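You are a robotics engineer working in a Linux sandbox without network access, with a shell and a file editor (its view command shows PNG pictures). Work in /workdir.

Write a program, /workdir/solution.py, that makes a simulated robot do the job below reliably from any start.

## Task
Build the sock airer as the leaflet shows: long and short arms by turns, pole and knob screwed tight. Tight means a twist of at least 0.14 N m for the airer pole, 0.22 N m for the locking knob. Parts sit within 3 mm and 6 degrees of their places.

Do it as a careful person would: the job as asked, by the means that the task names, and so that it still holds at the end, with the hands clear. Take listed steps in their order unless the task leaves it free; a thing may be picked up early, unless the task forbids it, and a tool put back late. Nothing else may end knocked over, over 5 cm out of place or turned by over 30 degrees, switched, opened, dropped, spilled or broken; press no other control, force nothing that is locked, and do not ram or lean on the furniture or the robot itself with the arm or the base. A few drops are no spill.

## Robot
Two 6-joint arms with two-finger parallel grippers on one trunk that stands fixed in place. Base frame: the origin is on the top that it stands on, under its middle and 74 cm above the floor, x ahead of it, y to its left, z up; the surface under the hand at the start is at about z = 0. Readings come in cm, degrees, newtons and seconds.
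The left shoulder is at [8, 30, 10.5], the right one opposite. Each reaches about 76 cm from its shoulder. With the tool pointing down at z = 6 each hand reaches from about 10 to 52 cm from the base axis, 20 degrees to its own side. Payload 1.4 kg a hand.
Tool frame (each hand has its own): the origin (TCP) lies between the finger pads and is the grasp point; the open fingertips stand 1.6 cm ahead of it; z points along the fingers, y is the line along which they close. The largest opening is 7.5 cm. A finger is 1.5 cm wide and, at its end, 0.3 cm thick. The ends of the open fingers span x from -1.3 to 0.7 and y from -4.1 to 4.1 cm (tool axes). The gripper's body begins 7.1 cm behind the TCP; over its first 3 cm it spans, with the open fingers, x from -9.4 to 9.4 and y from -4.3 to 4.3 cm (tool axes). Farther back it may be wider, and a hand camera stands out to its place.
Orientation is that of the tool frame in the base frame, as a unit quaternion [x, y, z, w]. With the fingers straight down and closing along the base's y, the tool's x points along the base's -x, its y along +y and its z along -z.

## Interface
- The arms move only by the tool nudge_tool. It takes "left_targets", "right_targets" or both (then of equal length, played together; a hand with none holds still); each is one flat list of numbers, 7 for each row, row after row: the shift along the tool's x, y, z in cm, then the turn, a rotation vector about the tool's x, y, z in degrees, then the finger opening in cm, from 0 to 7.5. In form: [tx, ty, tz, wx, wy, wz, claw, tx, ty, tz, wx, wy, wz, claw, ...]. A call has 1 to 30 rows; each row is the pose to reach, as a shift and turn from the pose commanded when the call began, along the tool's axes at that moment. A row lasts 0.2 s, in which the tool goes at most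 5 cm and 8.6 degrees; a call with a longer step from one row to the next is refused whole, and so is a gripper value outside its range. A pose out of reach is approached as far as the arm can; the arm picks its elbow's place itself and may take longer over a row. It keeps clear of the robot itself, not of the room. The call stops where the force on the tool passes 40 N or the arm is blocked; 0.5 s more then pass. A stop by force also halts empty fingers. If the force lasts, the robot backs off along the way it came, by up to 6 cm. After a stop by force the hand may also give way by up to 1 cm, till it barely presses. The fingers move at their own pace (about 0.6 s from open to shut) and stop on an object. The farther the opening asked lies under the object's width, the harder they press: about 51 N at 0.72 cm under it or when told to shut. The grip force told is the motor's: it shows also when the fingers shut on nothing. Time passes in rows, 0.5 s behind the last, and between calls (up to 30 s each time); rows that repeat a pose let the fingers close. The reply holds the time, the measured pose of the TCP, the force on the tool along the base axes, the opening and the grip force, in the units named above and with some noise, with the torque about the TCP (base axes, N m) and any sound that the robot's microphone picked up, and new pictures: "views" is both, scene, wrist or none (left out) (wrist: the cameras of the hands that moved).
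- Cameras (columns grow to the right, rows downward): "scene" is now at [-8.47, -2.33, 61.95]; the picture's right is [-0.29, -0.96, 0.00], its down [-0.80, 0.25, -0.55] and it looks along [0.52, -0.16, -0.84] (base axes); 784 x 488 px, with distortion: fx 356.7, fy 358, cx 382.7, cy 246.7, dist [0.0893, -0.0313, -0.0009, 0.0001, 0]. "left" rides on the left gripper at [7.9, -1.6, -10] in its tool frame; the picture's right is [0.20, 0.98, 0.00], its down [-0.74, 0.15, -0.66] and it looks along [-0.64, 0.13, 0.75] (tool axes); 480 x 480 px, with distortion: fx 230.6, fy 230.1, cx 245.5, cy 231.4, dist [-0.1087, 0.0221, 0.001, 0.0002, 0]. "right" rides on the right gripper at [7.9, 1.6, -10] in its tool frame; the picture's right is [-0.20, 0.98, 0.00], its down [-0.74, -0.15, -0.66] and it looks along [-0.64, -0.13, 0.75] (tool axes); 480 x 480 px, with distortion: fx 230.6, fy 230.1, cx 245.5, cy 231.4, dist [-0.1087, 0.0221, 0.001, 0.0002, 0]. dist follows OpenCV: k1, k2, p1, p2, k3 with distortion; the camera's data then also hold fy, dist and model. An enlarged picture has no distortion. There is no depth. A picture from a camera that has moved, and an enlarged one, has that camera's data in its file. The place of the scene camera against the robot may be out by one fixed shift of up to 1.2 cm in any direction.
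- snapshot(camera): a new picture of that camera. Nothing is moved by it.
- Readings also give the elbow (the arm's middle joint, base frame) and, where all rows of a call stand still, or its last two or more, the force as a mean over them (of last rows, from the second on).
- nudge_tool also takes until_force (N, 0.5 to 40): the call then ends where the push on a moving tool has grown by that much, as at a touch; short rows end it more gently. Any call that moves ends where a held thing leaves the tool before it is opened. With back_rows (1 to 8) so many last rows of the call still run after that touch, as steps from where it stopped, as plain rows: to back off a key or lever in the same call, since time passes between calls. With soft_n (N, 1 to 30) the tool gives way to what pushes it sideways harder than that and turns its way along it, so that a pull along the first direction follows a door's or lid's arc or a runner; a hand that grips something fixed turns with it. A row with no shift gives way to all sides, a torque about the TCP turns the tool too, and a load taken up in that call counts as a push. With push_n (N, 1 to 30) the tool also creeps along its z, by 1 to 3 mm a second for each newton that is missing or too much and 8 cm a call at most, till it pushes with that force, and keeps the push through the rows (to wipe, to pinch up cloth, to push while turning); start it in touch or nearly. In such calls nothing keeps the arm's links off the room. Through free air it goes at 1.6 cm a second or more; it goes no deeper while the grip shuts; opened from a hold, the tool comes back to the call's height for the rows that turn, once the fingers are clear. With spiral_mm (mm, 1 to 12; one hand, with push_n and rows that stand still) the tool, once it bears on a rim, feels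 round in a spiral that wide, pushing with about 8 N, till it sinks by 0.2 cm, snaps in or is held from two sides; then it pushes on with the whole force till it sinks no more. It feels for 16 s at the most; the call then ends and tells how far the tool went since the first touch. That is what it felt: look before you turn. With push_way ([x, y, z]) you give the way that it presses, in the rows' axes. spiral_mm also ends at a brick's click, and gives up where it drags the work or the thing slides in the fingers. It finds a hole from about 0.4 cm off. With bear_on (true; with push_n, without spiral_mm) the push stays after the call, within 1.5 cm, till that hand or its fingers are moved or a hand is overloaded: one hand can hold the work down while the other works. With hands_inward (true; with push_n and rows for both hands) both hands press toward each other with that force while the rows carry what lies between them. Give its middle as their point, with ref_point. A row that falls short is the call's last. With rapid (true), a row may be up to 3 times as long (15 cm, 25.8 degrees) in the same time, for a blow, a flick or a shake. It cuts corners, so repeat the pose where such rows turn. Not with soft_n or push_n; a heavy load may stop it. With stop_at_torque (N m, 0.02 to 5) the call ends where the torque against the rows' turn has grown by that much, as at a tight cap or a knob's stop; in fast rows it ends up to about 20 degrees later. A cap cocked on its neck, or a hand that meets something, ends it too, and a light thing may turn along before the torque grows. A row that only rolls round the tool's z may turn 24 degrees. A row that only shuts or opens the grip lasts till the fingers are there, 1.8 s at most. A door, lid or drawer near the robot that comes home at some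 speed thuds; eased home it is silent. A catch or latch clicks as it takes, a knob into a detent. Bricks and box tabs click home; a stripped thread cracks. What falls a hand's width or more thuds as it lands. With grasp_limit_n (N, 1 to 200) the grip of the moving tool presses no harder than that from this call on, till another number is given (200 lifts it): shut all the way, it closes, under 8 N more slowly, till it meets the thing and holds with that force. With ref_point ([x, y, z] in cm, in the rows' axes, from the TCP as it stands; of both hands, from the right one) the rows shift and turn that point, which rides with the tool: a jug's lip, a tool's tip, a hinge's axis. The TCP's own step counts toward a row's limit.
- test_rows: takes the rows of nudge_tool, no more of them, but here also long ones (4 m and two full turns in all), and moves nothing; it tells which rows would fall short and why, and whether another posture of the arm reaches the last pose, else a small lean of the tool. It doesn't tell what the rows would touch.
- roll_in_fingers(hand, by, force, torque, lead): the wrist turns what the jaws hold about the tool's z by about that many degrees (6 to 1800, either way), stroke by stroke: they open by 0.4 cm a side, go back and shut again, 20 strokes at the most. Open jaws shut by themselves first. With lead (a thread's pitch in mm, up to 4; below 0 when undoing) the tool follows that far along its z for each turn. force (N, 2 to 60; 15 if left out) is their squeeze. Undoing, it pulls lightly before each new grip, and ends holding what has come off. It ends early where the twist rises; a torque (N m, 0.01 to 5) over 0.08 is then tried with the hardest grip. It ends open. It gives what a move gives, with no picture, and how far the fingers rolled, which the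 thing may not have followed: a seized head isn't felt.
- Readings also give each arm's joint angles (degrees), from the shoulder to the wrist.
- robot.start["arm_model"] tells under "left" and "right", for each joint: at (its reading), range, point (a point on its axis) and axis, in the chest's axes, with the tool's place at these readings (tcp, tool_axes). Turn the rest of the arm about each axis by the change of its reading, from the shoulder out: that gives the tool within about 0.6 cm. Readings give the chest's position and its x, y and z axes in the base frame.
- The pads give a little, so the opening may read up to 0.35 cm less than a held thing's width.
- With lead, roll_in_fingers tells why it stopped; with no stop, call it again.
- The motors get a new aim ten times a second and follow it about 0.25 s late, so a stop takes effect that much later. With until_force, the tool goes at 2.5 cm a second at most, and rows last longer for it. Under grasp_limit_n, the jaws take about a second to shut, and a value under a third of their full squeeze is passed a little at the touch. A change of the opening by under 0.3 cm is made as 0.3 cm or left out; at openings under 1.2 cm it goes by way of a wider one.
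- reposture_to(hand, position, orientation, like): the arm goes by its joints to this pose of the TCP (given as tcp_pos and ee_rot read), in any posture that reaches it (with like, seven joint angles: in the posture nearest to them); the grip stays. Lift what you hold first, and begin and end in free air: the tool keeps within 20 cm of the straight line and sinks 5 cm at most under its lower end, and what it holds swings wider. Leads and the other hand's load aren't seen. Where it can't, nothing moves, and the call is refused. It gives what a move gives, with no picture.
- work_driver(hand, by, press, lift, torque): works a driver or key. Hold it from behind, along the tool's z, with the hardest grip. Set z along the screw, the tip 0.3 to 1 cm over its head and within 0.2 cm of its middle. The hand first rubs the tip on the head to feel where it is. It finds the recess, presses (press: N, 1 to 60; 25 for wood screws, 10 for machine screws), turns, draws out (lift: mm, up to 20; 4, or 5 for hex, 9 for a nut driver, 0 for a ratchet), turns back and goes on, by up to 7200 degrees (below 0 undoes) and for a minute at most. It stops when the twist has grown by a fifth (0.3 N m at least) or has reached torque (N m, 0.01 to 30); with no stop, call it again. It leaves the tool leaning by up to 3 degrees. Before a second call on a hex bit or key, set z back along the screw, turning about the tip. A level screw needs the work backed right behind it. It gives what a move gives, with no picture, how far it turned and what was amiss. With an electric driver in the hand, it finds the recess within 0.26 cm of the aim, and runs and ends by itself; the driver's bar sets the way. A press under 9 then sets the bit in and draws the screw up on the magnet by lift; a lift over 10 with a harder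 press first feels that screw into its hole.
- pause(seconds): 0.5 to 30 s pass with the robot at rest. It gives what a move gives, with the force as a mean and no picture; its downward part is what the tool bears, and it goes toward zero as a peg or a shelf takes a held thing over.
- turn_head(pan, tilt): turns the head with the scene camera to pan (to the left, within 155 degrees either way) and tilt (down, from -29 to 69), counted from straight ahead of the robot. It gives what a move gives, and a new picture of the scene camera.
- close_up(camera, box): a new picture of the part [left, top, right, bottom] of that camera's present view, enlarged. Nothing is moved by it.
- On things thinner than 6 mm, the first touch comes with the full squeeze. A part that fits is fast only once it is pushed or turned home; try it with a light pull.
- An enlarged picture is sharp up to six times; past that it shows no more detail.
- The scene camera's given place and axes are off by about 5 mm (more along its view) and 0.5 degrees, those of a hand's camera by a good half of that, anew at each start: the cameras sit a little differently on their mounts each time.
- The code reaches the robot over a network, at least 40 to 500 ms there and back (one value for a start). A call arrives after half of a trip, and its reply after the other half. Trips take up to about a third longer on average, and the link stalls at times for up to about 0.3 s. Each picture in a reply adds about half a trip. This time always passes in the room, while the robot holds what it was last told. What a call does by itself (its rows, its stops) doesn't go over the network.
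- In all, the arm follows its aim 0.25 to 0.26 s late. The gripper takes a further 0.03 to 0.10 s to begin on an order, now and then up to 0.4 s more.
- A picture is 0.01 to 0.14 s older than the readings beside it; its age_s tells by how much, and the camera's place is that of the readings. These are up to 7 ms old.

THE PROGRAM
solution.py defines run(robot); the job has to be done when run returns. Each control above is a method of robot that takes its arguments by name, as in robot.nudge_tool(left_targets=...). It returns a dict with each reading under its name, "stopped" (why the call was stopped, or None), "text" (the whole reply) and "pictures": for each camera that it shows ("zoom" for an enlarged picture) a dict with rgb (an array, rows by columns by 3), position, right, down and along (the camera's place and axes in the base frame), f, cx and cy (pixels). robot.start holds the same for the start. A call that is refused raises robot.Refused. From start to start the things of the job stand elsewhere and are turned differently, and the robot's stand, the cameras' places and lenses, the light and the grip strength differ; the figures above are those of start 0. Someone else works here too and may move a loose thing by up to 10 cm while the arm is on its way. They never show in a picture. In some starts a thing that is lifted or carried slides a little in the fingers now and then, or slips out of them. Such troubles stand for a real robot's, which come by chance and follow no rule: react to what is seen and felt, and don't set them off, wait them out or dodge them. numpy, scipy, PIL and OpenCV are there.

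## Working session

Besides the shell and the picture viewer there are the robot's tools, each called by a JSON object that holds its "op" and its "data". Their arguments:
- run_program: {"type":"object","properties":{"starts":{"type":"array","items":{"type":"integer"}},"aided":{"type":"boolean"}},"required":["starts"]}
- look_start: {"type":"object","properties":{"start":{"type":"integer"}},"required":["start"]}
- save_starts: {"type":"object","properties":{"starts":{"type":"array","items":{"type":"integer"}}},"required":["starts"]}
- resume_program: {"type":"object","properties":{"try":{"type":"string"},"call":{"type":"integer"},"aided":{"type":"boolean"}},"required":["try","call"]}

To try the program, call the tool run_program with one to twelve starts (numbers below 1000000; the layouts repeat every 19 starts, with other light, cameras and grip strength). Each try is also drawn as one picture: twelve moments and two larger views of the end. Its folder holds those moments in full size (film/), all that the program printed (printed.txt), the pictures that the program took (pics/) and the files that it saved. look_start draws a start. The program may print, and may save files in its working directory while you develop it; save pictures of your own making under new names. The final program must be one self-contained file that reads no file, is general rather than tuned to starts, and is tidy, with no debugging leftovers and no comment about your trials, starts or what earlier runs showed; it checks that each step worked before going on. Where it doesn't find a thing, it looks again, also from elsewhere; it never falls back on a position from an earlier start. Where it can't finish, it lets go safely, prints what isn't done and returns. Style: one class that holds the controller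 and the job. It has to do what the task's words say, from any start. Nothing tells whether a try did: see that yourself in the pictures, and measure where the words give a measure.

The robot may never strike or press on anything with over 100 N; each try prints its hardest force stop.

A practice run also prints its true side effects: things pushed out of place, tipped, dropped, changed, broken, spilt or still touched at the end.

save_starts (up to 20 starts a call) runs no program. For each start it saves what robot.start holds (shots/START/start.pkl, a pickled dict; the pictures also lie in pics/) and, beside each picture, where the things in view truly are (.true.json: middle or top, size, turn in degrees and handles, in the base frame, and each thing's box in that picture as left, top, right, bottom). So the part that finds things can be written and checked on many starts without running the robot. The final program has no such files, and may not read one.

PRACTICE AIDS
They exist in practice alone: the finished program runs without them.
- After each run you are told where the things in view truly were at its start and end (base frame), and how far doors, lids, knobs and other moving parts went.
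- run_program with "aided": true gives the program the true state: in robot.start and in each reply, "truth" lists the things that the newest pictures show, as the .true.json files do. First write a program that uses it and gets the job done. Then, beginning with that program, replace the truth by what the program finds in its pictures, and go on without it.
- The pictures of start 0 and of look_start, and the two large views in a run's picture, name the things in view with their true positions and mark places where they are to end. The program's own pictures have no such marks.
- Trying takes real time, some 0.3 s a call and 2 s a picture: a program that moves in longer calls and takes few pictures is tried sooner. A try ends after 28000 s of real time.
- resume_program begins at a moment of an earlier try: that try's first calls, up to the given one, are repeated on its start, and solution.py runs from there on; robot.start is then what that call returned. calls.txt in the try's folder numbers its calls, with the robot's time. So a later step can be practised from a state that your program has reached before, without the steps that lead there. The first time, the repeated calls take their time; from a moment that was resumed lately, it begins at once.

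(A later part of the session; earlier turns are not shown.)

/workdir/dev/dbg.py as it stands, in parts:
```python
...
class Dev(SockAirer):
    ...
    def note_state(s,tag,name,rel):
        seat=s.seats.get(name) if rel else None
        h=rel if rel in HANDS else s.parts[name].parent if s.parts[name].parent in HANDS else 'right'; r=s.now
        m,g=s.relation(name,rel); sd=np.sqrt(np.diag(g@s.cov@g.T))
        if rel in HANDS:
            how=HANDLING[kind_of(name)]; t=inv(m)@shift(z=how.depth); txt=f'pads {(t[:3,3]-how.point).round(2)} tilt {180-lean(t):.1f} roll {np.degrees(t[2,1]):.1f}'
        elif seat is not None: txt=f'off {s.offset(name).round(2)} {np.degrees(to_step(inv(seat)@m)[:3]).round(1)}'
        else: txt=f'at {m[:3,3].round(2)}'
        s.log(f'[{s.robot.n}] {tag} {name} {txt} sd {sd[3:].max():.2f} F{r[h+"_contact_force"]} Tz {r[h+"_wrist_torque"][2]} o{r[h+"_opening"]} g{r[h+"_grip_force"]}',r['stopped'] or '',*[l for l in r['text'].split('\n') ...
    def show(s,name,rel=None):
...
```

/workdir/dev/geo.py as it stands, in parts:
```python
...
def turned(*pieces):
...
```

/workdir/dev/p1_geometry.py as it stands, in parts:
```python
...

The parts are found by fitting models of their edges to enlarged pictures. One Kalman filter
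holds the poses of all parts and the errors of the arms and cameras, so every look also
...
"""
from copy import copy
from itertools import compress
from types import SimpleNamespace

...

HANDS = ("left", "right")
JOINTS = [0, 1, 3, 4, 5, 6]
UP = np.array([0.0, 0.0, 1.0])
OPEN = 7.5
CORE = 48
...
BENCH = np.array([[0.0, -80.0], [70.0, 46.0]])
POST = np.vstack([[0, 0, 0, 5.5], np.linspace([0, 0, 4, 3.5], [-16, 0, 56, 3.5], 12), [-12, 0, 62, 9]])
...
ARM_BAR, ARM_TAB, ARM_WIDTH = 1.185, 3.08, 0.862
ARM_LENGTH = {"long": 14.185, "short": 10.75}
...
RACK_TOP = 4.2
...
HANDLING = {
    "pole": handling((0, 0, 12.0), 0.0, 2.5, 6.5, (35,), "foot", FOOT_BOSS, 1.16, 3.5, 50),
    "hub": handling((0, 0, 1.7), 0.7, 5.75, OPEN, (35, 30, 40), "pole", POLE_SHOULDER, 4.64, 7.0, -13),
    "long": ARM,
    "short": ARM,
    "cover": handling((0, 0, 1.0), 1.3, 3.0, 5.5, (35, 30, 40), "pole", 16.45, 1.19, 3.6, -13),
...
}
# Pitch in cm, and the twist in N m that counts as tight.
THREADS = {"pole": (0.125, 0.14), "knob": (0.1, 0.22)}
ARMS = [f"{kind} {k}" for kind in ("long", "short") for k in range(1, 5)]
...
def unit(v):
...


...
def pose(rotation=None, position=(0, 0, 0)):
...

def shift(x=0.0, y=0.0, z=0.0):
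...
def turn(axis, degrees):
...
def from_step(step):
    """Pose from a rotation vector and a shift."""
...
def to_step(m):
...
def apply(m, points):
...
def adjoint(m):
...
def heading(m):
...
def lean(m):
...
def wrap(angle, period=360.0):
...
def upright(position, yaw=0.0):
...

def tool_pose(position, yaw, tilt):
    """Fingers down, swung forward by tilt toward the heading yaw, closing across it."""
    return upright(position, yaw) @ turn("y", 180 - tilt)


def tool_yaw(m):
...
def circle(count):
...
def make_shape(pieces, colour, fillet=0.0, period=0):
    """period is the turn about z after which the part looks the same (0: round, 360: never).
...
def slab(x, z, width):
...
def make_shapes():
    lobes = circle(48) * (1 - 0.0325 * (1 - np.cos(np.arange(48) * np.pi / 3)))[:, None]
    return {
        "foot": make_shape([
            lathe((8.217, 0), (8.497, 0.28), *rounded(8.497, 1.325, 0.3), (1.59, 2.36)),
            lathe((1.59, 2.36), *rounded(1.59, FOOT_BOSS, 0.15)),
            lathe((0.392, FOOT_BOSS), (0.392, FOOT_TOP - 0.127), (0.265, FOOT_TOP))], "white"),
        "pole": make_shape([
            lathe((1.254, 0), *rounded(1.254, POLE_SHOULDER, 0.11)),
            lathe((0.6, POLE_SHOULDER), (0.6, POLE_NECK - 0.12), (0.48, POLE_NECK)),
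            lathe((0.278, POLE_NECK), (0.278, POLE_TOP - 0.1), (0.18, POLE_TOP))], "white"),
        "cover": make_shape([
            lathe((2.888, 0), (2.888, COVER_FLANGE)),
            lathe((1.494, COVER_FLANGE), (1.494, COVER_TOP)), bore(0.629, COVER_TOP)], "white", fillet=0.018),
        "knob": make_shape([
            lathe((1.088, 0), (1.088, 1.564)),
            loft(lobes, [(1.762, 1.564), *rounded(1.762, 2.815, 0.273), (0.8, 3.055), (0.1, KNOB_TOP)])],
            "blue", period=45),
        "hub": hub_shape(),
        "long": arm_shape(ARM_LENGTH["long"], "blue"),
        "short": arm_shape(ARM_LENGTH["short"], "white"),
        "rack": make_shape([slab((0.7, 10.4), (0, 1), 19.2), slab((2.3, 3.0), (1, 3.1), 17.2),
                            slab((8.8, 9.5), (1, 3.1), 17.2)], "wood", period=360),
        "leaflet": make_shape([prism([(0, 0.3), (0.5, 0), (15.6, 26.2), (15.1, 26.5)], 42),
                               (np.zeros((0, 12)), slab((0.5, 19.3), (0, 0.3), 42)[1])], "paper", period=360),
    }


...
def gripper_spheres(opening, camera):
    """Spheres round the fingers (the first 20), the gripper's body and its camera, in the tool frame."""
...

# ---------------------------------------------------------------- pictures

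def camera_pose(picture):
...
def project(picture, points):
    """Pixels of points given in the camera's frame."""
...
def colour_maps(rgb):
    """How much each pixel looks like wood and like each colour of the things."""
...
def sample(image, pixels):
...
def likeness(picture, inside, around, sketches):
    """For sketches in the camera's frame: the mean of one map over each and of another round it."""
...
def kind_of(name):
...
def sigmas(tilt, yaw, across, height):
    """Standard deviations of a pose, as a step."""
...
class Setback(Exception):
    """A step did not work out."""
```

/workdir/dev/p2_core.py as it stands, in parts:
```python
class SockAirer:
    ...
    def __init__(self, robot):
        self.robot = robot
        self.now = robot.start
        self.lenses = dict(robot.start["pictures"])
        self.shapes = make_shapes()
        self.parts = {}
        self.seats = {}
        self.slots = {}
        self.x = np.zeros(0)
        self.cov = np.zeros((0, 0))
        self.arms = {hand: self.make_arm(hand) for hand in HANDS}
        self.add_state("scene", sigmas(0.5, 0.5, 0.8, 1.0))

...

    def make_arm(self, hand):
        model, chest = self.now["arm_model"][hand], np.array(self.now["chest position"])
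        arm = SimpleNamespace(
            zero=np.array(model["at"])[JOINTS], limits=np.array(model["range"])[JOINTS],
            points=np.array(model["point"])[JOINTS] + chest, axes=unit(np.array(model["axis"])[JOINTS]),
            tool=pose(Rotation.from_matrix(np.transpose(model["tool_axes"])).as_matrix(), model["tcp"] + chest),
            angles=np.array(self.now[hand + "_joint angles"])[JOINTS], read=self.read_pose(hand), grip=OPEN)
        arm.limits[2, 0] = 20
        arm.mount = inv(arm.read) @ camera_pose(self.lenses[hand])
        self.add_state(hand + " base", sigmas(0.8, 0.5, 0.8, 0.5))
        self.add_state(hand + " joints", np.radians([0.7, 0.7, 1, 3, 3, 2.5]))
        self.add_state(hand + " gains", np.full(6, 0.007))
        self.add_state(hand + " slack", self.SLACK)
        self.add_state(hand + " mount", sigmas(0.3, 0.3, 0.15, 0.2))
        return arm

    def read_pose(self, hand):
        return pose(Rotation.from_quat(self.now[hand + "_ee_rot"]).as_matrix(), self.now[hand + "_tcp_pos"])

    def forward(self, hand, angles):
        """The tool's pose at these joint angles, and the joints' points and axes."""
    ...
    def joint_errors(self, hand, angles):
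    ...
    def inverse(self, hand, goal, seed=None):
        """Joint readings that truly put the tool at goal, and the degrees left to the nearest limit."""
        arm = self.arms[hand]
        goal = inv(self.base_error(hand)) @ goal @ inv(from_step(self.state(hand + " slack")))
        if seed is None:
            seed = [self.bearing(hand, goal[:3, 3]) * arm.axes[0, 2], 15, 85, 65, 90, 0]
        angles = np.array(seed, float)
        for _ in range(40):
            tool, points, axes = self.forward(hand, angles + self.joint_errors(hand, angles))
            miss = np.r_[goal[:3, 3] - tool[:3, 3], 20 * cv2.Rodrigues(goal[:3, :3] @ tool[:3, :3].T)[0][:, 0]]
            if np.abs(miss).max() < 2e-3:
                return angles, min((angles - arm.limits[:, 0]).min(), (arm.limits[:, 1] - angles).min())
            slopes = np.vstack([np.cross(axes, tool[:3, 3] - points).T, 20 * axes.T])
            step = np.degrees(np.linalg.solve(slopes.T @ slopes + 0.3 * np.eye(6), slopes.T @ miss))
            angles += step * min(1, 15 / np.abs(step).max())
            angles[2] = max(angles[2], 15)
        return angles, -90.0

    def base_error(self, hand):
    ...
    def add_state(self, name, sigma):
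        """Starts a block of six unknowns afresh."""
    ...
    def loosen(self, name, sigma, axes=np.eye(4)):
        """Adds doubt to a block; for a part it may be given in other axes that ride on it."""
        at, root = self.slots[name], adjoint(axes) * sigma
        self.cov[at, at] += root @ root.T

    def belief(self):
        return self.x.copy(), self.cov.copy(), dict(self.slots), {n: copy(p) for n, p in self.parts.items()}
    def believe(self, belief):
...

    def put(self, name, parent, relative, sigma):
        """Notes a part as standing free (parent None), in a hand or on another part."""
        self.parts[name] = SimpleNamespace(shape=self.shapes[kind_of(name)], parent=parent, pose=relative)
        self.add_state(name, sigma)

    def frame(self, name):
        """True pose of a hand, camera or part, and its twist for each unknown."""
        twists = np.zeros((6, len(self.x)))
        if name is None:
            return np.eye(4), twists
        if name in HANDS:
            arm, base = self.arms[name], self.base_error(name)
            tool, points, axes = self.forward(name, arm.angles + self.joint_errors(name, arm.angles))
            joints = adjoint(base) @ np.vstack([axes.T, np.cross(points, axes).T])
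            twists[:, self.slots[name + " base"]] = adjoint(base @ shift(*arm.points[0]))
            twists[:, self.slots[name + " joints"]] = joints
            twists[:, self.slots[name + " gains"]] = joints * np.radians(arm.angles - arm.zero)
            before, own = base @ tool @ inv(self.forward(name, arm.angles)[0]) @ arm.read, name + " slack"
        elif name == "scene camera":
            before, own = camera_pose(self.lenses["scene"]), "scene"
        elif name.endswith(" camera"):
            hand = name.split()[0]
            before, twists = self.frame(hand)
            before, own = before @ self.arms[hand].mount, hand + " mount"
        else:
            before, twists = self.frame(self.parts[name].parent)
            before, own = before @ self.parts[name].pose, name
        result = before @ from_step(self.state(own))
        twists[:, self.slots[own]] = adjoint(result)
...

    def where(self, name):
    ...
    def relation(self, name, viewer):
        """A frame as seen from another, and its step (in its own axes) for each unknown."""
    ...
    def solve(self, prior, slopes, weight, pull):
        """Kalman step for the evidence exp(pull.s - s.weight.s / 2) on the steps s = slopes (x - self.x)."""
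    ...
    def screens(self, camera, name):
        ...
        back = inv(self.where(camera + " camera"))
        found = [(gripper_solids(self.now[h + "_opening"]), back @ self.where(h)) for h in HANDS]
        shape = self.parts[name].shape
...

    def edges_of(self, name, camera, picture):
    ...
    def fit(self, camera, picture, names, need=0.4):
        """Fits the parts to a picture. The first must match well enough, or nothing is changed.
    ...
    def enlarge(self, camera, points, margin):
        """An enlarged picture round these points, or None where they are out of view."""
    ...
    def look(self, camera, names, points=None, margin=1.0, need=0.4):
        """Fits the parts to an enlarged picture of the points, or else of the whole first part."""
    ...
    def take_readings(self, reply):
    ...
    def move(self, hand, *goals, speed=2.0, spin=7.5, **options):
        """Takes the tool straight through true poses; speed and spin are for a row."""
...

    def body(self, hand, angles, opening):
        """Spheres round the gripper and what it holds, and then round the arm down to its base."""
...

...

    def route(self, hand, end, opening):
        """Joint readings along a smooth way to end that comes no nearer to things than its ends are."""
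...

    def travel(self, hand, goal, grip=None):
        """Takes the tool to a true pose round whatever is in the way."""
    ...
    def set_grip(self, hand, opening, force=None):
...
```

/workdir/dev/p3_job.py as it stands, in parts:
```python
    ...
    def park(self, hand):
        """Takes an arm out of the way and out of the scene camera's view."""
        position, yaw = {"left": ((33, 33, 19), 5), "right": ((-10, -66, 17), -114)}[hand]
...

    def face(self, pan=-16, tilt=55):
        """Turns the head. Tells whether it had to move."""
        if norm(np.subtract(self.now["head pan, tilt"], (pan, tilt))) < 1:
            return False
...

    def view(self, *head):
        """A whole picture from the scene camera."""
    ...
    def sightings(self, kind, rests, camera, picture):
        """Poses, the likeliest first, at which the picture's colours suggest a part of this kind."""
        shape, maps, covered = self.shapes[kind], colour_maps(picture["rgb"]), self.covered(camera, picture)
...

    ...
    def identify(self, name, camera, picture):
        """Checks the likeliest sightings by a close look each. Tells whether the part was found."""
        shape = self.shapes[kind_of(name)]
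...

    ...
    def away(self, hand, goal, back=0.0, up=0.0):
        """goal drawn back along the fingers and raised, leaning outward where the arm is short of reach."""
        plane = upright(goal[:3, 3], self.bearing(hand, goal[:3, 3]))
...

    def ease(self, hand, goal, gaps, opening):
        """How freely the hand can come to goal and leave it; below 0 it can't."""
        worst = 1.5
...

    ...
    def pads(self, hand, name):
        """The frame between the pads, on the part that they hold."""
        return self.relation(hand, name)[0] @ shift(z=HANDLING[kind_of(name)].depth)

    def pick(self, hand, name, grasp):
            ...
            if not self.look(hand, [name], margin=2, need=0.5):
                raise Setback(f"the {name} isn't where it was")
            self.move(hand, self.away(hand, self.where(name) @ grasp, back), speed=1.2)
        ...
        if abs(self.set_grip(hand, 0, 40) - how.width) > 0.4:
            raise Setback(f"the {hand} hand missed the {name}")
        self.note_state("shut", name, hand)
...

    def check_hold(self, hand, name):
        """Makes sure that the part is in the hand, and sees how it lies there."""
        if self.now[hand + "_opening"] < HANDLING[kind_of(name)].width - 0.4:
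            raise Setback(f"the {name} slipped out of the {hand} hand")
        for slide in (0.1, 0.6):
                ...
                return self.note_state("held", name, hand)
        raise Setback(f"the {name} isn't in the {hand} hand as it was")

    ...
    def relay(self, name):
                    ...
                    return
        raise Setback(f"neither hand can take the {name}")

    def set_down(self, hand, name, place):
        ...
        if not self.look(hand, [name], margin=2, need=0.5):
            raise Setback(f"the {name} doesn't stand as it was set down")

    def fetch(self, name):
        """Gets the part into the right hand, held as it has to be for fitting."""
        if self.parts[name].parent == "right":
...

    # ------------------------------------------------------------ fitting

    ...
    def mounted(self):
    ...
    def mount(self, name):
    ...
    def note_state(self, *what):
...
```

View /workdir/pics/m.jpg

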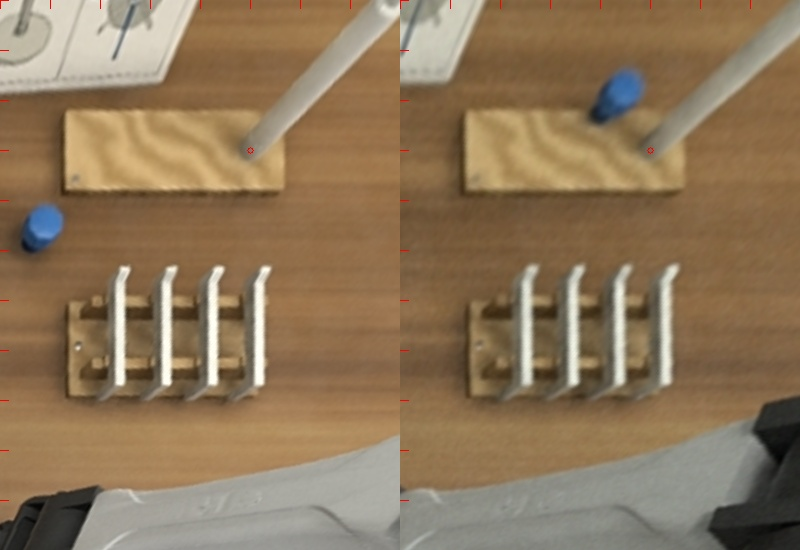

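```bash
cd /workdir; python3 - <<'E'
import re
p=open('dev/p1_geometry.py').read()
p=p.replace('''from copy import copy
from itertools import compress
''','''from contextlib import suppress
from copy import copy
from itertools import islice, product
''')
p=p.replace('''HANDS = ("left", "right")
''','''HANDS = ("left", "right")
OTHER = {"left": "right", "right": "left"}
''')
p=p.replace('''# Pitch in cm, and the twist''','''# Other ways to hold the round parts: height of the pads, depth, width, least and greatest tilt from above.
SPARE_HOLDS = {
    "pole": [(12.0, 0.9, 2.5, 50, 130), (5.0, 0.9, 2.5, 50, 130)],
    "hub": [(1.6, 0.7, 5.75, 0, 180)],
    "cover": [(1.0, 1.3, 3.0, 0, 40), (0.15, 1.0, 5.78, 140, 180)],
    "knob": [(2.25, 0.9, 3.35, 0, 130), (0.65, 1.1, 2.18, 140, 180)],
}
# Pitch in cm, and the twist''')
p=p.replace('''def tool_pose(position, yaw, tilt):''','''def pointing(position, direction):
    """A frame whose z axis has this direction."""
    return pose(Rotation.align_vectors([direction], [UP])[0].as_matrix(), position)


def tool_pose(position, yaw, tilt):''')
p=p.replace('''        "leaflet": make_shape(''','''        "board": make_shape([slab((-4, 4), (0, 0.8), 22)], "wood", period=360),
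        "leaflet": make_shape(''')
p=p.replace('''# ---------------------------------------------------------------- pictures
''','''def placed(m, spheres):
    return np.c_[apply(m, spheres[:, :3]), spheres[:, 3]]


def clearance(some, others):
    """The gap from each of some spheres to the nearest of the others."""
    return (cdist(some[:, :3], others[:, :3]) - others[:, 3]).min(1) - some[:, 3]


def make_holds(kind):
    """All ways to hold a part, each with the tool's pose on it. From a proper one it can be fitted."""
    how, holds = HANDLING[kind], []

    def add(pads, depth, width, gape, cost, proper=False):
        holds.append(SimpleNamespace(pose=pads @ shift(z=-depth), depth=depth, width=width, gape=gape,
                                     cost=cost, proper=proper))

    for rank, tilt in enumerate(how.tilts):
        for yaw in range(0, 360, 360 if kind in ARM_LENGTH else 45 if kind == "hub" else 15):
            add(tool_pose(how.point, yaw, tilt), how.depth, how.width, how.gape, rank / 10, proper=True)
    for height, depth, width, least, most in SPARE_HOLDS.get(kind, ()):
        for tilt, yaw in product({*range(least, most + 1, 10)}, range(0, 360, 15)):
            for sign in (1, -1) if tilt % 180 else (1,):
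                add(tool_pose((0, 0, height), yaw, sign * tilt), depth, width, min(width + 2.5, OPEN),
                    0.2 * (sign < 0))
    if kind in ARM_LENGTH:
        stations = [x for x in (2.2, 4.4, 6.5, 8.6, 12.0) if x < ARM_LENGTH[kind] - 2]
        for x, roll, yaw, tilt in product(stations, range(0, 360, 90), (0, 180), (-30, -15, 0, 15, 30, 42)):
            width, thickness = (ARM_BAR, ARM_WIDTH) if roll % 180 else (ARM_WIDTH, ARM_BAR)
            add(shift(x, 0, -ARM_BAR / 2) @ turn("x", roll) @ tool_pose((0, 0, 0), yaw, tilt),
                1.72 - thickness / 2 + 0.5 * np.tan(np.radians(abs(tilt))), width, width + 1.8,
                abs(tilt) / 100 + abs(x - 6.5) / 30)
    return holds


def lowest(shape, m):
    return apply(m, shape.edges[::3, :3])[:, 2].min()


def laid(shape, lie):
    """The part in this attitude on the bench, its middle over the origin."""
    return shift(*-apply(lie, shape.middle)[:2], -lowest(shape, lie)) @ lie


def tumbles(kind):
    """The attitudes in which a fallen part comes to rest."""
    if kind in ARM_LENGTH:
        slope = np.degrees(1 / (ARM_LENGTH[kind] - 0.5))
        return [turn("x", 90), turn("x", -90), turn("y", (ARM_TAB - ARM_BAR) * slope),
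                turn("y", -0.68 * slope) @ turn("x", 180)]
    return [turn("y", tilt) for tilt in
            {"pole": (0, 90), "hub": (0, 180, 90), "cover": (0, 180), "knob": (0, 180, 90, 69)}[kind]]


# ---------------------------------------------------------------- pictures
''')
open('dev/p1_geometry.py','w').write(p)

p=open('dev/p2_core.py').read()
p=p.replace('''        self.parts = {}
        self.seats = {}
''','''        self.holds = {kind: make_holds(kind) for kind in HANDLING}
        self.parts = {}
        self.seats = {}
        self.done = set()
''')
p=p.replace('''        self.arms = {hand: self.make_arm(hand) for hand in HANDS}
''','''        self.arms = {}
        for hand in HANDS:
            self.add_arm(hand)
''')
a=p.index('    def make_arm'); b=p.index('    def read_pose')
p=p[:a]+'''    def add_arm(self, hand):
        """Sets up an arm and its errors. These may be large, but nearly cancel at the fingertips straight ahead."""
        model, chest = self.now["arm_model"][hand], np.array(self.now["chest position"])
        arm = self.arms[hand] = SimpleNamespace(
            zero=np.array(model["at"])[JOINTS], limits=np.array(model["range"])[JOINTS],
            points=np.array(model["point"])[JOINTS] + chest, axes=unit(np.array(model["axis"])[JOINTS]),
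            tool=pose(Rotation.from_matrix(np.transpose(model["tool_axes"])).as_matrix(), model["tcp"] + chest),
            angles=np.array(AHEAD), read=self.read_pose(hand), grip=OPEN, hold=None)
        arm.limits[2, 0] = 20
        arm.mount = inv(arm.read) @ camera_pose(self.lenses[hand])
        self.add_state(hand + " base", sigmas(0.8, 0.5, 4, 4))
        self.add_state(hand + " joints", np.radians([0.7, 0.7, 1, 3.5, 3, 3]))
        self.add_state(hand + " gains", np.full(6, 0.007))
        self.add_state(hand + " slack", self.SLACK)
        self.add_state(hand + " mount", sigmas(0.3, 0.3, 0.15, 0.25))
        tips = adjoint(inv(self.forward(hand, arm.angles)[0]))[3:] @ self.frame(hand)[1]
        self.cov = self.solve(self.x, tips, np.eye(3) / 0.55 ** 2, np.zeros(3))
        arm.angles = np.array(self.now[hand + "_joint angles"])[JOINTS]

'''+p[b:]
p=p.replace('''            seed = [self.bearing(hand, goal[:3, 3]) * arm.axes[0, 2], 15, 85, 65, 90, 0]''','''            seed = [self.bearing(hand, goal[:3, 3]), 15, 85, 65, 90, 0]''')
p=p.replace('''        at, root = self.slots[name], adjoint(axes) * sigma
        self.cov''','''        at, root = self.slots[name], adjoint(axes) * sigma
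        if name in self.parts and not self.parts[name].shape.period:
            root[2] = 0
        self.cov''')
p=p.replace('''    def put(self, name, parent, relative, sigma):''','''    def put(self, name, parent, relative, sigma=np.zeros(6)):''')
a=p.index('    def body'); b=p.index('    def route')
p=p[:a]+'''    def gripper(self, hand, opening):
        return gripper_spheres(opening, self.arms[hand].mount[:3, 3])

    def body(self, hand, angles, opening, ignore=()):
        """Spheres round the gripper and what it holds, and then round the arm down to its base."""
        tool, points, _ = self.forward(hand, angles + self.joint_errors(hand, angles))
        near = self.gripper(hand, opening)
        if self.held(hand) not in (None, *ignore):
            part = self.parts[self.held(hand)]
            near = np.vstack([near, np.c_[apply(part.pose, part.shape.cloud[:60]), np.full(60, 0.3)]])
        return placed(self.base_error(hand), np.vstack([
            placed(tool, near), [*points[4], 3.2], np.linspace([*points[3], 4.2], [*points[2], 4.6], 6),
            np.linspace([*points[2], 3.6], [*points[1], 3.4], 8), [*points[0], 4.5]]))

    def gauge(self, hand, ignore=()):
        """A function of a posture: the gaps from its spheres to all things, and to the bench."""
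        clouds = [apply(self.where(name), part.shape.cloud) for name, part in self.parts.items()
                  if name not in ignore and part.parent not in HANDS]
        things = cKDTree(np.vstack([[0, 0, 0], *clouds]), balanced_tree=False)
        other = OTHER[hand]
        robot = POST if other in ignore else np.vstack([
            POST, self.body(other, self.arms[other].angles, self.now[other + "_opening"], ignore)])

        def gaps(angles, opening):
            spheres = self.body(hand, angles, opening, ignore)
            at, radii = spheres[:, :3], spheres[:, 3]
            near = np.min([things.query(at, distance_upper_bound=10)[0] - radii,
                           (BENCH[1] - at[:, :2]).min(1) - radii, clearance(spheres, robot)], 0)
            near[:-16] = np.minimum(near[:-16], clearance(spheres[:-16], spheres[-9:]))
            return np.array([near, at[:, 2] - radii])
        return gaps

'''+p[b:]
open('dev/p2_core.py','w').write(p)
p=open('dev/p1_geometry.py').read()
p=p.replace('''UP = np.array''','''AHEAD = [0.0, 25.0, 73.0, 82.0, 90.0, 0.0]
UP = np.array''')
open('dev/p1_geometry.py','w').write(p)

p=open('dev/p3_job.py').read()
fitting=p[p.index('    # ------------------------------------------------------------ fitting'):]
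open('/tmp/fitting.py','w').write(fitting)
E
cat > dev/p3_find.py <<'E'

    # ------------------------------------------------------------ finding things

    def park(self, hand):
        """Takes an arm out of the way and out of the scene camera's view."""
        position, yaw = {"left": ((33, 33, 19), 5), "right": ((-10, -66, 17), -114)}[hand]
        if norm(self.where(hand)[:3, 3] - position) > 4:
            self.travel(hand, tool_pose(position, yaw, 20))

    def face(self, pan=-16, tilt=55):
        """Turns the head. Tells whether it had to move."""
        if norm(np.subtract(self.now["head pan, tilt"], (pan, tilt))) < 1:
            return False
        self.take_readings(self.robot.turn_head(pan=pan, tilt=tilt))
        self.loosen("scene", sigmas(0.3, 0.3, 0.3, 0.3))
        self.lenses["scene"] = self.now["pictures"]["scene"]
        return True

    def snapshot(self, camera):
        return self.robot.snapshot(camera=camera)["pictures"][camera]

    def outlooks(self):
        """Pictures of the bench from ever more places: the head's camera first, then the hands'."""
        for hand in HANDS:
            self.park(hand)
        for head in ((-16, 55), (-45, 55), (20, 60)):
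            yield "scene", self.lenses["scene"] if self.face(*head) else self.snapshot("scene")
        for hand, views in (("left", (((42, 14, 16), -75), ((20, 12, 16), -70))),
                            ("right", (((36, -56, 16), 45), ((14, -58, 16), 10)))):
            for position, yaw in views:
                self.travel(hand, tool_pose(position, yaw, 5))
                yield hand, self.snapshot(hand)
            self.park(hand)

    def covered(self, camera, picture, colour):
        """Which pixels show the robot, the leaflet or a known part of this colour."""
        mask = np.zeros(picture["rgb"].shape[:2], np.uint8)
        back = inv(self.where(camera + " camera"))
        spheres = np.vstack([self.body(h, self.arms[h].angles, self.now[h + "_opening"]) for h in HANDS] + [POST])
        clouds = [(spheres[:, :3], spheres[:, 3] + 0.6)]
        clouds += [(apply(self.where(name), part.shape.cloud), 0.45) for name, part in self.parts.items()
                   if part.shape.colour in (colour, "paper") or colour == "paper"]
        for points, radii in clouds:
            local = apply(back, points)
            sizes = picture["f"] * radii / np.maximum(local[:, 2], 1)
            ahead = local[:, 2] > 4 + radii
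            for pixel, size in zip(project(picture, local[ahead]).astype(int).tolist(), sizes[ahead]):
                cv2.circle(mask, pixel, int(size + 1), 1, -1)
        return mask > 0

    def rests(self, kind, fallen):
        """The ways a thing may lie: its pose, its turns about the vertical, and the doubt in a sighting of it.
        A fallen part may also be propped on something, or have stayed on top of the airer."""
        shape = self.shapes[kind]
        if kind == "leaflet":
            return [(shift(), range(-45, 46, 4), sigmas(0.3, 4, 1.5, 0.1))]
        if kind in ARM_LENGTH:
            rests = [(shift(-shape.middle[0], 0, RACK_TOP), range(0, 360, 6), sigmas(0.3, 4, 1, 0.03))]
        else:
            boarded = kind in ("pole", "knob")
            rests = [(shift(z=0.5 * boarded), [0], sigmas(0.05, 13, 2.5 if kind == "pole" else 1, 0.02 + boarded / 2))]
        for lie in tumbles(kind) if fallen and kind in HANDLING else ():
            step = 6 if shape.radius > 5 else 20 if abs(lie[2, 2]) < 0.9 else 360
            yaws, spin = range(0, 360, step), min(0.6 * step, 13)
            rests.append((laid(shape, lie), yaws, sigmas(0.5, spin, 0.7, 0.03)))
            for level in (2.2, 20.0) if "hub" in self.done else (2.2,):
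                rests.append((shift(z=level) @ laid(shape, lie), yaws, sigmas(11, 1.5 * spin, 0.6, 1.8)))
        return rests

    def sightings(self, kind, fallen, camera, picture):
        """Poses, the likeliest first, at which the picture's colours suggest a part of this kind."""
        shape, maps = self.shapes[kind], colour_maps(picture["rgb"])
        own = maps[shape.colour] * ~self.covered(camera, picture, shape.colour)
        around = 0.3 * (maps["wood"] - 1) - 0.7 * maps[shape.colour]
        near = cv2.dilate(own, np.ones((5, 5)))
        back = inv(self.where(camera + " camera"))
        pitch = 1.0 if kind in ("foot", "leaflet") else 0.4
        grid = np.stack(np.meshgrid(*map(np.arange, *BENCH, (pitch, pitch)), [0.0]), -1).reshape(-1, 3)
        found = []
        for number, (rest, yaws, sigma) in enumerate(self.rests(kind, fallen)):
            middle = apply(rest, shape.sketch[:CORE]).mean(0)
            places = grid if middle[2] < 18 else grid[norm(grid - self.where("foot")[:3, 3], axis=1) < 11]
            places = places[sample(near, project(picture, apply(back, places + UP * middle[2]))) > 0.6]
            for yaw in yaws if len(places) else ():
                lie = turn("z", yaw) @ shift(*-middle[:2]) @ rest
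                scores = likeness(picture, own, around, apply(back, places[:, None] + apply(lie, shape.sketch)))
                for _ in range(4):
                    best = scores.argmax()
                    found.append(SimpleNamespace(
                        score=scores[best], rest=number, yaw=yaw, sigma=sigma, pose=shift(*places[best]) @ lie,
                        ray=unit(apply(back, places[best] + UP * middle[2]))))
                    scores[norm(places - places[best], axis=1) < 3] = -1
        return sorted((guess for guess in found if guess.score > 0.2), key=lambda guess: -guess.score)

    def weigh(self, name, guess, camera, picture):
        """Fits a guess to a picture. Gives the evidence for it and the belief that would follow."""
        before, evidence = self.belief(), 0.0
        self.put(name, None, guess.pose)
        middle, propped = apply(guess.pose, self.parts[name].shape.middle), guess.sigma[5] > 1
        axes = pointing(middle, middle - self.where(camera + " camera")[:3, 3] if propped else UP)
        self.loosen(name, guess.sigma, inv(guess.pose) @ axes)
        self.loosen(name, sigmas(0, 13 * (self.parts[name].shape.period == 45), 0, 0))
        share = self.fit(camera, picture, [name], need=0.55).get(name, 0)
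        if share:
            evidence = (share - 0.4) * len(self.edges_of(name, camera, picture)[0]) * (0.88 if propped else 1)
        after = self.belief()
        self.believe(before)
        return evidence, after

    def identify(self, name, fallen, camera, picture):
        """Checks the likeliest sightings by a close look each. Tells whether the part was found."""
        shape = self.shapes[kind_of(name)]
        found = self.sightings(kind_of(name), fallen, camera, picture)
        for _ in range(4):
            if not found:
                break
            first, guesses, others = found[0], [], []
            distance = norm(apply(first.pose, shape.middle) - self.where(camera + " camera")[:3, 3])
            for guess in found:
                if norm(guess.ray - first.ray) * distance > 2.5:
                    others.append(guess)
                elif guess.score > first.score - 0.3 and all(
                        guess.rest != other.rest or abs(wrap(guess.yaw - other.yaw)) > 30 for other in guesses):
                    guesses.append(guess)
            found = others
            zoom = self.enlarge(camera, apply(first.pose, shape.sketch), 1 + 1.5 * first.sigma[3])
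            trials = [self.weigh(name, guess, camera, zoom) for guess in guesses[:40]] if zoom else []
            evidence, belief = max(trials, key=lambda trial: trial[0], default=(0, None))
            if evidence:
                self.believe(belief)
                return True
        return False

    def find(self, wanted, others=(), fallen=True):
        """Looks for a thing till it is found, and for the others on the way."""
        for camera, picture in self.outlooks():
            for name in (wanted, *others):
                if name not in self.parts:
                    self.identify(name, fallen, camera, picture)
            if wanted in self.parts:
                break
        self.face()
        if wanted not in self.parts:
            raise Setback(f"the {wanted} is nowhere to be seen")

    def survey(self):
        """Finds the parts as they are laid out, and notes the fixtures that they stand on."""
        self.find("foot", ["leaflet", "pole", "hub", "cover", *ARMS, "knob"], fallen=False)
        for kind in ARM_LENGTH:
            arms = [self.where(name) for name in ARMS if kind in name and name in self.parts]
            if arms:
                middle = np.mean(arms, 0)
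                self.put("rack " + kind, None, upright((*middle[:2, 3], 0), heading(middle)))
        if "pole" in self.parts and "rack short" in self.parts:
            under = upright((*self.where("pole")[:2, 3], 0), heading(self.where("rack short")))
            self.put("board", None, under @ shift(y=7.5))

    def spot(self, name, camera, doubts, need=0.55):
        """Looks at a known part, allowing for ever greater doubts. Tells whether it is there."""
        for sigma in doubts:
            before = self.belief()
            self.loosen(name, sigma, pointing(self.parts[name].shape.middle, self.where(name)[2, :3]))
            if self.look(camera, [name], margin=1.5 + 1.5 * sigma[3], need=need):
                return True
            self.believe(before)
        return False

    def read_hub(self):
        """Sees by the blue arms on it how the hub is turned."""
        arms = [name for name in self.mounted() if name in ARMS]
        picture, hub = self.snapshot("scene"), self.where("hub")
        maps, back = colour_maps(picture["rgb"]), inv(self.where("scene camera"))
        yaws, scores = np.arange(-180, 180, 2), 0
        for name in arms:
            shape = self.parts[name].shape
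            sketches = [apply(back @ hub @ turn("z", yaw) @ self.seats[name], shape.sketch) for yaw in yaws]
            scores += likeness(picture, maps[shape.colour], -0.7 * maps[shape.colour], np.array(sketches))
        self.parts["hub"].pose = self.parts["hub"].pose @ turn("z", yaws[np.argmax(scores - np.abs(yaws) / 900)])
        self.loosen("hub", sigmas(0.5, 2.5, 0.02, 0.01))
E
cat > dev/p4_take.py <<'E'

    # ------------------------------------------------------------ taking and setting down

    def away(self, hand, goal, back=0.0, up=0.0):
        """goal drawn back along the fingers and raised, leaning outward where the arm is short of reach."""
        plane = upright(goal[:3, 3], self.bearing(hand, goal[:3, 3]))
        places = []
        for rate in (0, 0.7, 1.4, 2.1):
            place = shift(z=up) @ plane @ turn("y", -rate * (back + up)) @ inv(plane) @ goal @ shift(z=-back)
            places.append((self.inverse(hand, place)[1], place))
            if places[-1][0] > 8:
                break
        return max(places, key=lambda p: p[0])[1]

    def ease(self, hand, goal, gaps, opening):
        """How freely the hand can come to goal and leave it; below 0 it can't."""
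        worst = 1.5
        for back, up in ((0, 0), (8, 0), (3, 0), (0, 1.5), (4, 1.5)):
            angles, room = self.inverse(hand, self.away(hand, goal, back, up) if back + up else goal)
            things, bench = gaps(angles, opening)
            worst = min(worst, (room - 3) / 10, things[:20].min() + 0.1, things[20:].min() - 0.2,
                        bench[20:].min() - 0.5)
            if worst < 0:
                break
        return worst

    def clears(self, hand, name, hold, place):
        """Whether the gripper stays above whatever the part lies on at this place."""
        spheres = placed(place @ hold.pose, self.gripper(hand, hold.gape))
        bottoms = spheres[:, 2] - spheres[:, 3]
        return bottoms[20:].min() > 0.5 and bottoms.min() > lowest(self.parts[name].shape, place) + 0.05

    def apart(self, left, right):
        """The gap between the grippers as they come to, and leave, these two holds on one part."""
        sweeps = [np.vstack([placed(hold.pose @ shift(z=-back), self.gripper(hand, opening)) for back, opening
                             in ((0, hold.width), (0, hold.gape), (2, hold.gape), (5, hold.gape))])
                  for hand, hold in zip(HANDS, (left, right))]
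        return clearance(*sweeps).min()

    def detour(self, hand, name, hold):
        """What it would still take to get from this hold to a proper one in the right hand."""
        if hand == "right" and hold.proper:
            return 0
        if name not in ARMS and hold.pose[2, 0] > -0.2 and self.clears(hand, name, hold, np.eye(4)):
            return 3
        if hand == "left" and any(self.apart(hold, other) > 0.3 for other in self.holds[kind_of(name)]
                                  if other.proper):
            return 5
        return 8 + (hand == "left")

    def choose(self, name, place, proper=False):
        """The best hand and hold to take a part from this place, if there is one."""
        options = []
        for hand in ["right"] if proper else HANDS:
            gaps, bearing = self.gauge(hand, ignore=(name, *HANDS)), self.bearing(hand, place[:3, 3])
            for hold in self.holds[kind_of(name)]:
                tool = place @ hold.pose
                aside = abs(wrap(tool_yaw(tool) - bearing))
                if hold.proper >= proper and tool[2, 2] < -0.5 and aside < 120 and self.clears(hand, name, hold, place):
                    options.append((self.detour(hand, name, hold) + hold.cost + aside / 150, hand, hold, gaps))
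        best, least = None, np.inf
        for cost, hand, hold, gaps in sorted(options, key=lambda option: option[0]):
            ease = self.ease(hand, place @ hold.pose, gaps, hold.gape) if cost - 1.5 < least else -1
            if ease >= 0 and cost - ease < least:
                best, least = (hand, hold), cost - ease
        return best

    def pads(self, hand, name):
        """The frame between the pads, on the part that they hold."""
        return self.relation(hand, name)[0] @ shift(z=self.arms[hand].hold.depth)

    def pick(self, hand, name, hold):
        """Takes a part from where it lies, or from the other hand."""
        giver = self.parts[name].parent
        if giver is None:
            self.park(OTHER[hand])
        self.arms[hand].hold = hold
        self.travel(hand, self.away(hand, self.where(name) @ hold.pose, 8), hold.gape)
        for back in (3, 0):
            if not self.spot(name, hand, [np.zeros(6), sigmas(2, 4, 1.0, 0.5)], need=0.5):
                raise Setback(f"the {name} isn't where it was")
            goal = self.where(name) @ hold.pose
            if back and self.ease(hand, goal, self.gauge(hand, ignore=(name, *HANDS)), hold.gape) < -0.3:
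                raise Setback(f"the {name} has to be taken another way")
            self.move(hand, self.away(hand, goal, back), speed=1.2)
        for _ in range(2):
            if norm((goal - self.where(hand))[:3, 3]) > 0.17:
                self.move(hand, goal)
        self.note_state("at", name, hand)
        if abs(self.set_grip(hand, 0, 40) - hold.width) > 0.4:
            raise Setback(f"the {hand} hand missed the {name}")
        self.note_state("shut", name, hand)
        seen = self.relation(hand, name)[0]
        held = turn("z", 0 if name in ARMS else wrap(tool_yaw(seen) - tool_yaw(hold.pose))) @ hold.pose
        slid = to_step(inv(held) @ seen) * [0, 1, 0, 1, 0, 1]
        self.put(name, hand, inv(held @ from_step(slid)), sigmas(0.3, 0.3, 0.02, 0.02))
        self.loosen(name, [0, 0.03, 0, 0.1, 0, 0.1], self.pads(hand, name))
        if giver:
            self.withdraw(giver)
        else:
            here = self.where(hand)
            self.move(hand, self.away(hand, here, up=1.5), self.away(hand, here, 4, 1.5), speed=1.0)
        self.check_hold(hand, name)

    def grips(self, hand):
        return self.now[hand + "_grip_force"] > 8 and self.now[hand + "_opening"] > 0.5

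    def check_hold(self, hand, name):
        """Makes sure that the part is in the hand, and sees how it lies there."""
        if not self.grips(hand):
            raise Setback(f"the {name} slipped out of the {hand} hand")
        for slide in (0.1, 0.6, 1.2):
            self.loosen(name, np.array([0.02, 0.35, 0.02, 1, 0.1, 1]) * slide, self.pads(hand, name))
            if self.look(hand, [name], margin=1 + 2 * slide, need=0.65):
                return self.note_state("held", name, hand)
        raise Setback(f"the {name} isn't in the {hand} hand as it was")

    def ready(self, name):
        """Whether the part lies in the right hand as it has to for fitting."""
        hold, how = self.arms["right"].hold, HANDLING[kind_of(name)]
        if self.parts[name].parent != "right" or not hold.proper:
            return False
        pads = self.pads("right", name)
        return abs(lean(pads) - lean(hold.pose)) < 9 and norm(pads[:3, 3] - how.point) < 1.3

    def withdraw(self, hand, distance=6):
        self.set_grip(hand, self.arms[hand].hold.gape)
        self.move(hand, self.away(hand, self.where(hand), distance), speed=1.5)

    def free_places(self, hand, name, lie):
        """Poses on free bench, the nearest first, at which the hand can leave its part in this attitude."""
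        shape, gape = self.parts[name].shape, self.arms[hand].hold.gape
        lie, grasp = laid(shape, lie), self.relation(hand, name)[0]
        gaps = self.gauge(hand, ignore=(name, *HANDS))
        things = np.vstack([apply(self.where(n), p.shape.cloud) for n, p in self.parts.items() if n != name])
        spots = np.stack(np.meshgrid(np.arange(16, 56, 2.5), np.arange(-66, 30, 2.5)), -1).reshape(-1, 2)
        free = cKDTree(things[:, :2]).query(spots)[0] - norm(apply(lie, shape.cloud)[:, :2], axis=1).max()
        costs = (norm(spots - self.where(name)[:2, 3], axis=1) - 3 * np.minimum(free, 5)
                 + 3 * np.maximum(abs(norm(spots - self.arms["right"].points[0, :2], axis=1) - 33) - 9, 0))
        for k, aside in product(np.argsort(costs), (0, -30, 30)):
            place = upright((*spots[k], 0), self.bearing(hand, spots[k]) + aside - tool_yaw(lie @ grasp)) @ lie
            if free[k] > 1.5 and self.ease(hand, place @ grasp, gaps, gape) > 0.3:
                yield place

    def lower(self, hand, name, place, height):
        self.move(hand, shift(z=height) @ place @ self.relation(hand, name)[0], speed=0.6)
        self.note_state("down", name, None)
        self.put(name, None, place, sigmas(0.05, 3, 0.4, 0.02))
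        self.withdraw(hand)

    def stand(self, hand, name):
        """Stands the held part where the right hand can take it properly. Tells whether there was such a place."""
        for place in islice(self.free_places(hand, name, np.eye(4)), 60):
            if self.choose(name, place, proper=True):
                self.travel(hand, shift(z=3) @ place @ self.relation(hand, name)[0])
                self.check_hold(hand, name)
                self.lower(hand, name, place, -0.15)
                if not self.spot(name, hand, [np.zeros(6)], need=0.5):
                    raise Setback(f"the {name} doesn't stand as it was set down")
                return True
        return False

    def put_away(self, hand):
        """Lays the held part on free bench from just above it, with the fingers pointing down."""
        name = self.held(hand)
        lie = tool_pose((0, 0, 0), 0, 20) @ self.relation(name, hand)[0]
        for place in islice(self.free_places(hand, name, lie), 1):
            self.travel(hand, shift(z=4) @ place @ self.relation(hand, name)[0])
            self.lower(hand, name, place, 0.3)
            del self.parts[name]

    def meeting(self, name, holds):
        """A pose in free air at which both hands can have these holds on the part, if there is one."""
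        rng = np.random.default_rng(0)
        attitudes = Rotation.random(4000, random_state=rng).as_matrix()
        gaps = {hand: self.gauge(hand, ignore=(name, *HANDS)) for hand in HANDS}
        comfort = sum(((attitudes @ holds[hand].pose[:3, :3]) * tool_pose((0, 0, 0), yaw, 50)[:3, :3]).sum(1)
                      @ [0.5, 0.5, 1] for hand, yaw in zip(HANDS, (-55, 55)))
        found = []
        for attitude in attitudes[np.argsort(-comfort)[:150]]:
            middle = rng.uniform((20, -5, 9), (42, 16, 28))
            place = pose(attitude, middle - attitude @ self.parts[name].shape.middle)
            ease = 1.5
            for hand, hold in holds.items():
                ease = min(ease, self.ease(hand, place @ hold.pose, gaps[hand], hold.gape)) if ease > 0.6 else -1
            if ease > 0.6:
                bodies = [self.body(hand, self.inverse(hand, place @ hold.pose)[0], hold.gape, (name,))
                          for hand, hold in holds.items()]
                if min(clearance(a[-16:], b).min() for a, b in (bodies, bodies[::-1])) > 2:
                    found.append((middle[2] / 10 - ease, place))
            if len(found) > 4:
                break
        return min(found, key=lambda f: f[0], default=(0, None))[1]

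    def hand_over(self, giver, name):
        """Passes the part to the other hand, for a better hold. Tells whether there was a way to."""
        taker, mine = OTHER[giver], copy(self.arms[giver].hold)
        mine.pose, options = self.relation(giver, name)[0], []
        for hold in self.holds[kind_of(name)]:
            holds = {giver: mine, taker: hold}
            gap = self.apart(holds["left"], holds["right"])
            if gap > 0.3:
                options.append((self.detour(taker, name, hold) + hold.cost - min(gap, 1.2), holds))
        for _, holds in sorted(options, key=lambda option: option[0])[:25]:
            place = self.meeting(name, holds)
            if place is not None:
                self.park(taker)
                self.travel(giver, place @ mine.pose)
                self.check_hold(giver, name)
                self.pick(taker, name, holds[taker])
                return True
        return False

    def fetch(self, name):
        """Gets the part into the right hand, held as it has to be for fitting."""
        for _ in range(7):
            if name not in self.parts:
                self.find(name)
            hand = self.parts[name].parent
            if self.ready(name):
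                return self.park("left")
            if hand is None:
                choice = self.choose(name, self.where(name))
                if not choice:
                    raise Setback(f"neither hand can take the {name}")
                self.pick(choice[0], name, choice[1])
            elif not (name not in ARMS and self.stand(hand, name) or self.hand_over(hand, name)):
                self.put_away(hand)
        raise Setback(f"the {name} can't be got into the right hold")
E
cat /tmp/fitting.py | head -5
```

```text
    # ------------------------------------------------------------ fitting

    def reach_line(self):
        """The heading in which the right arm reaches to the airer."""
        return self.bearing("right", self.where("foot")[:3, 3])
```

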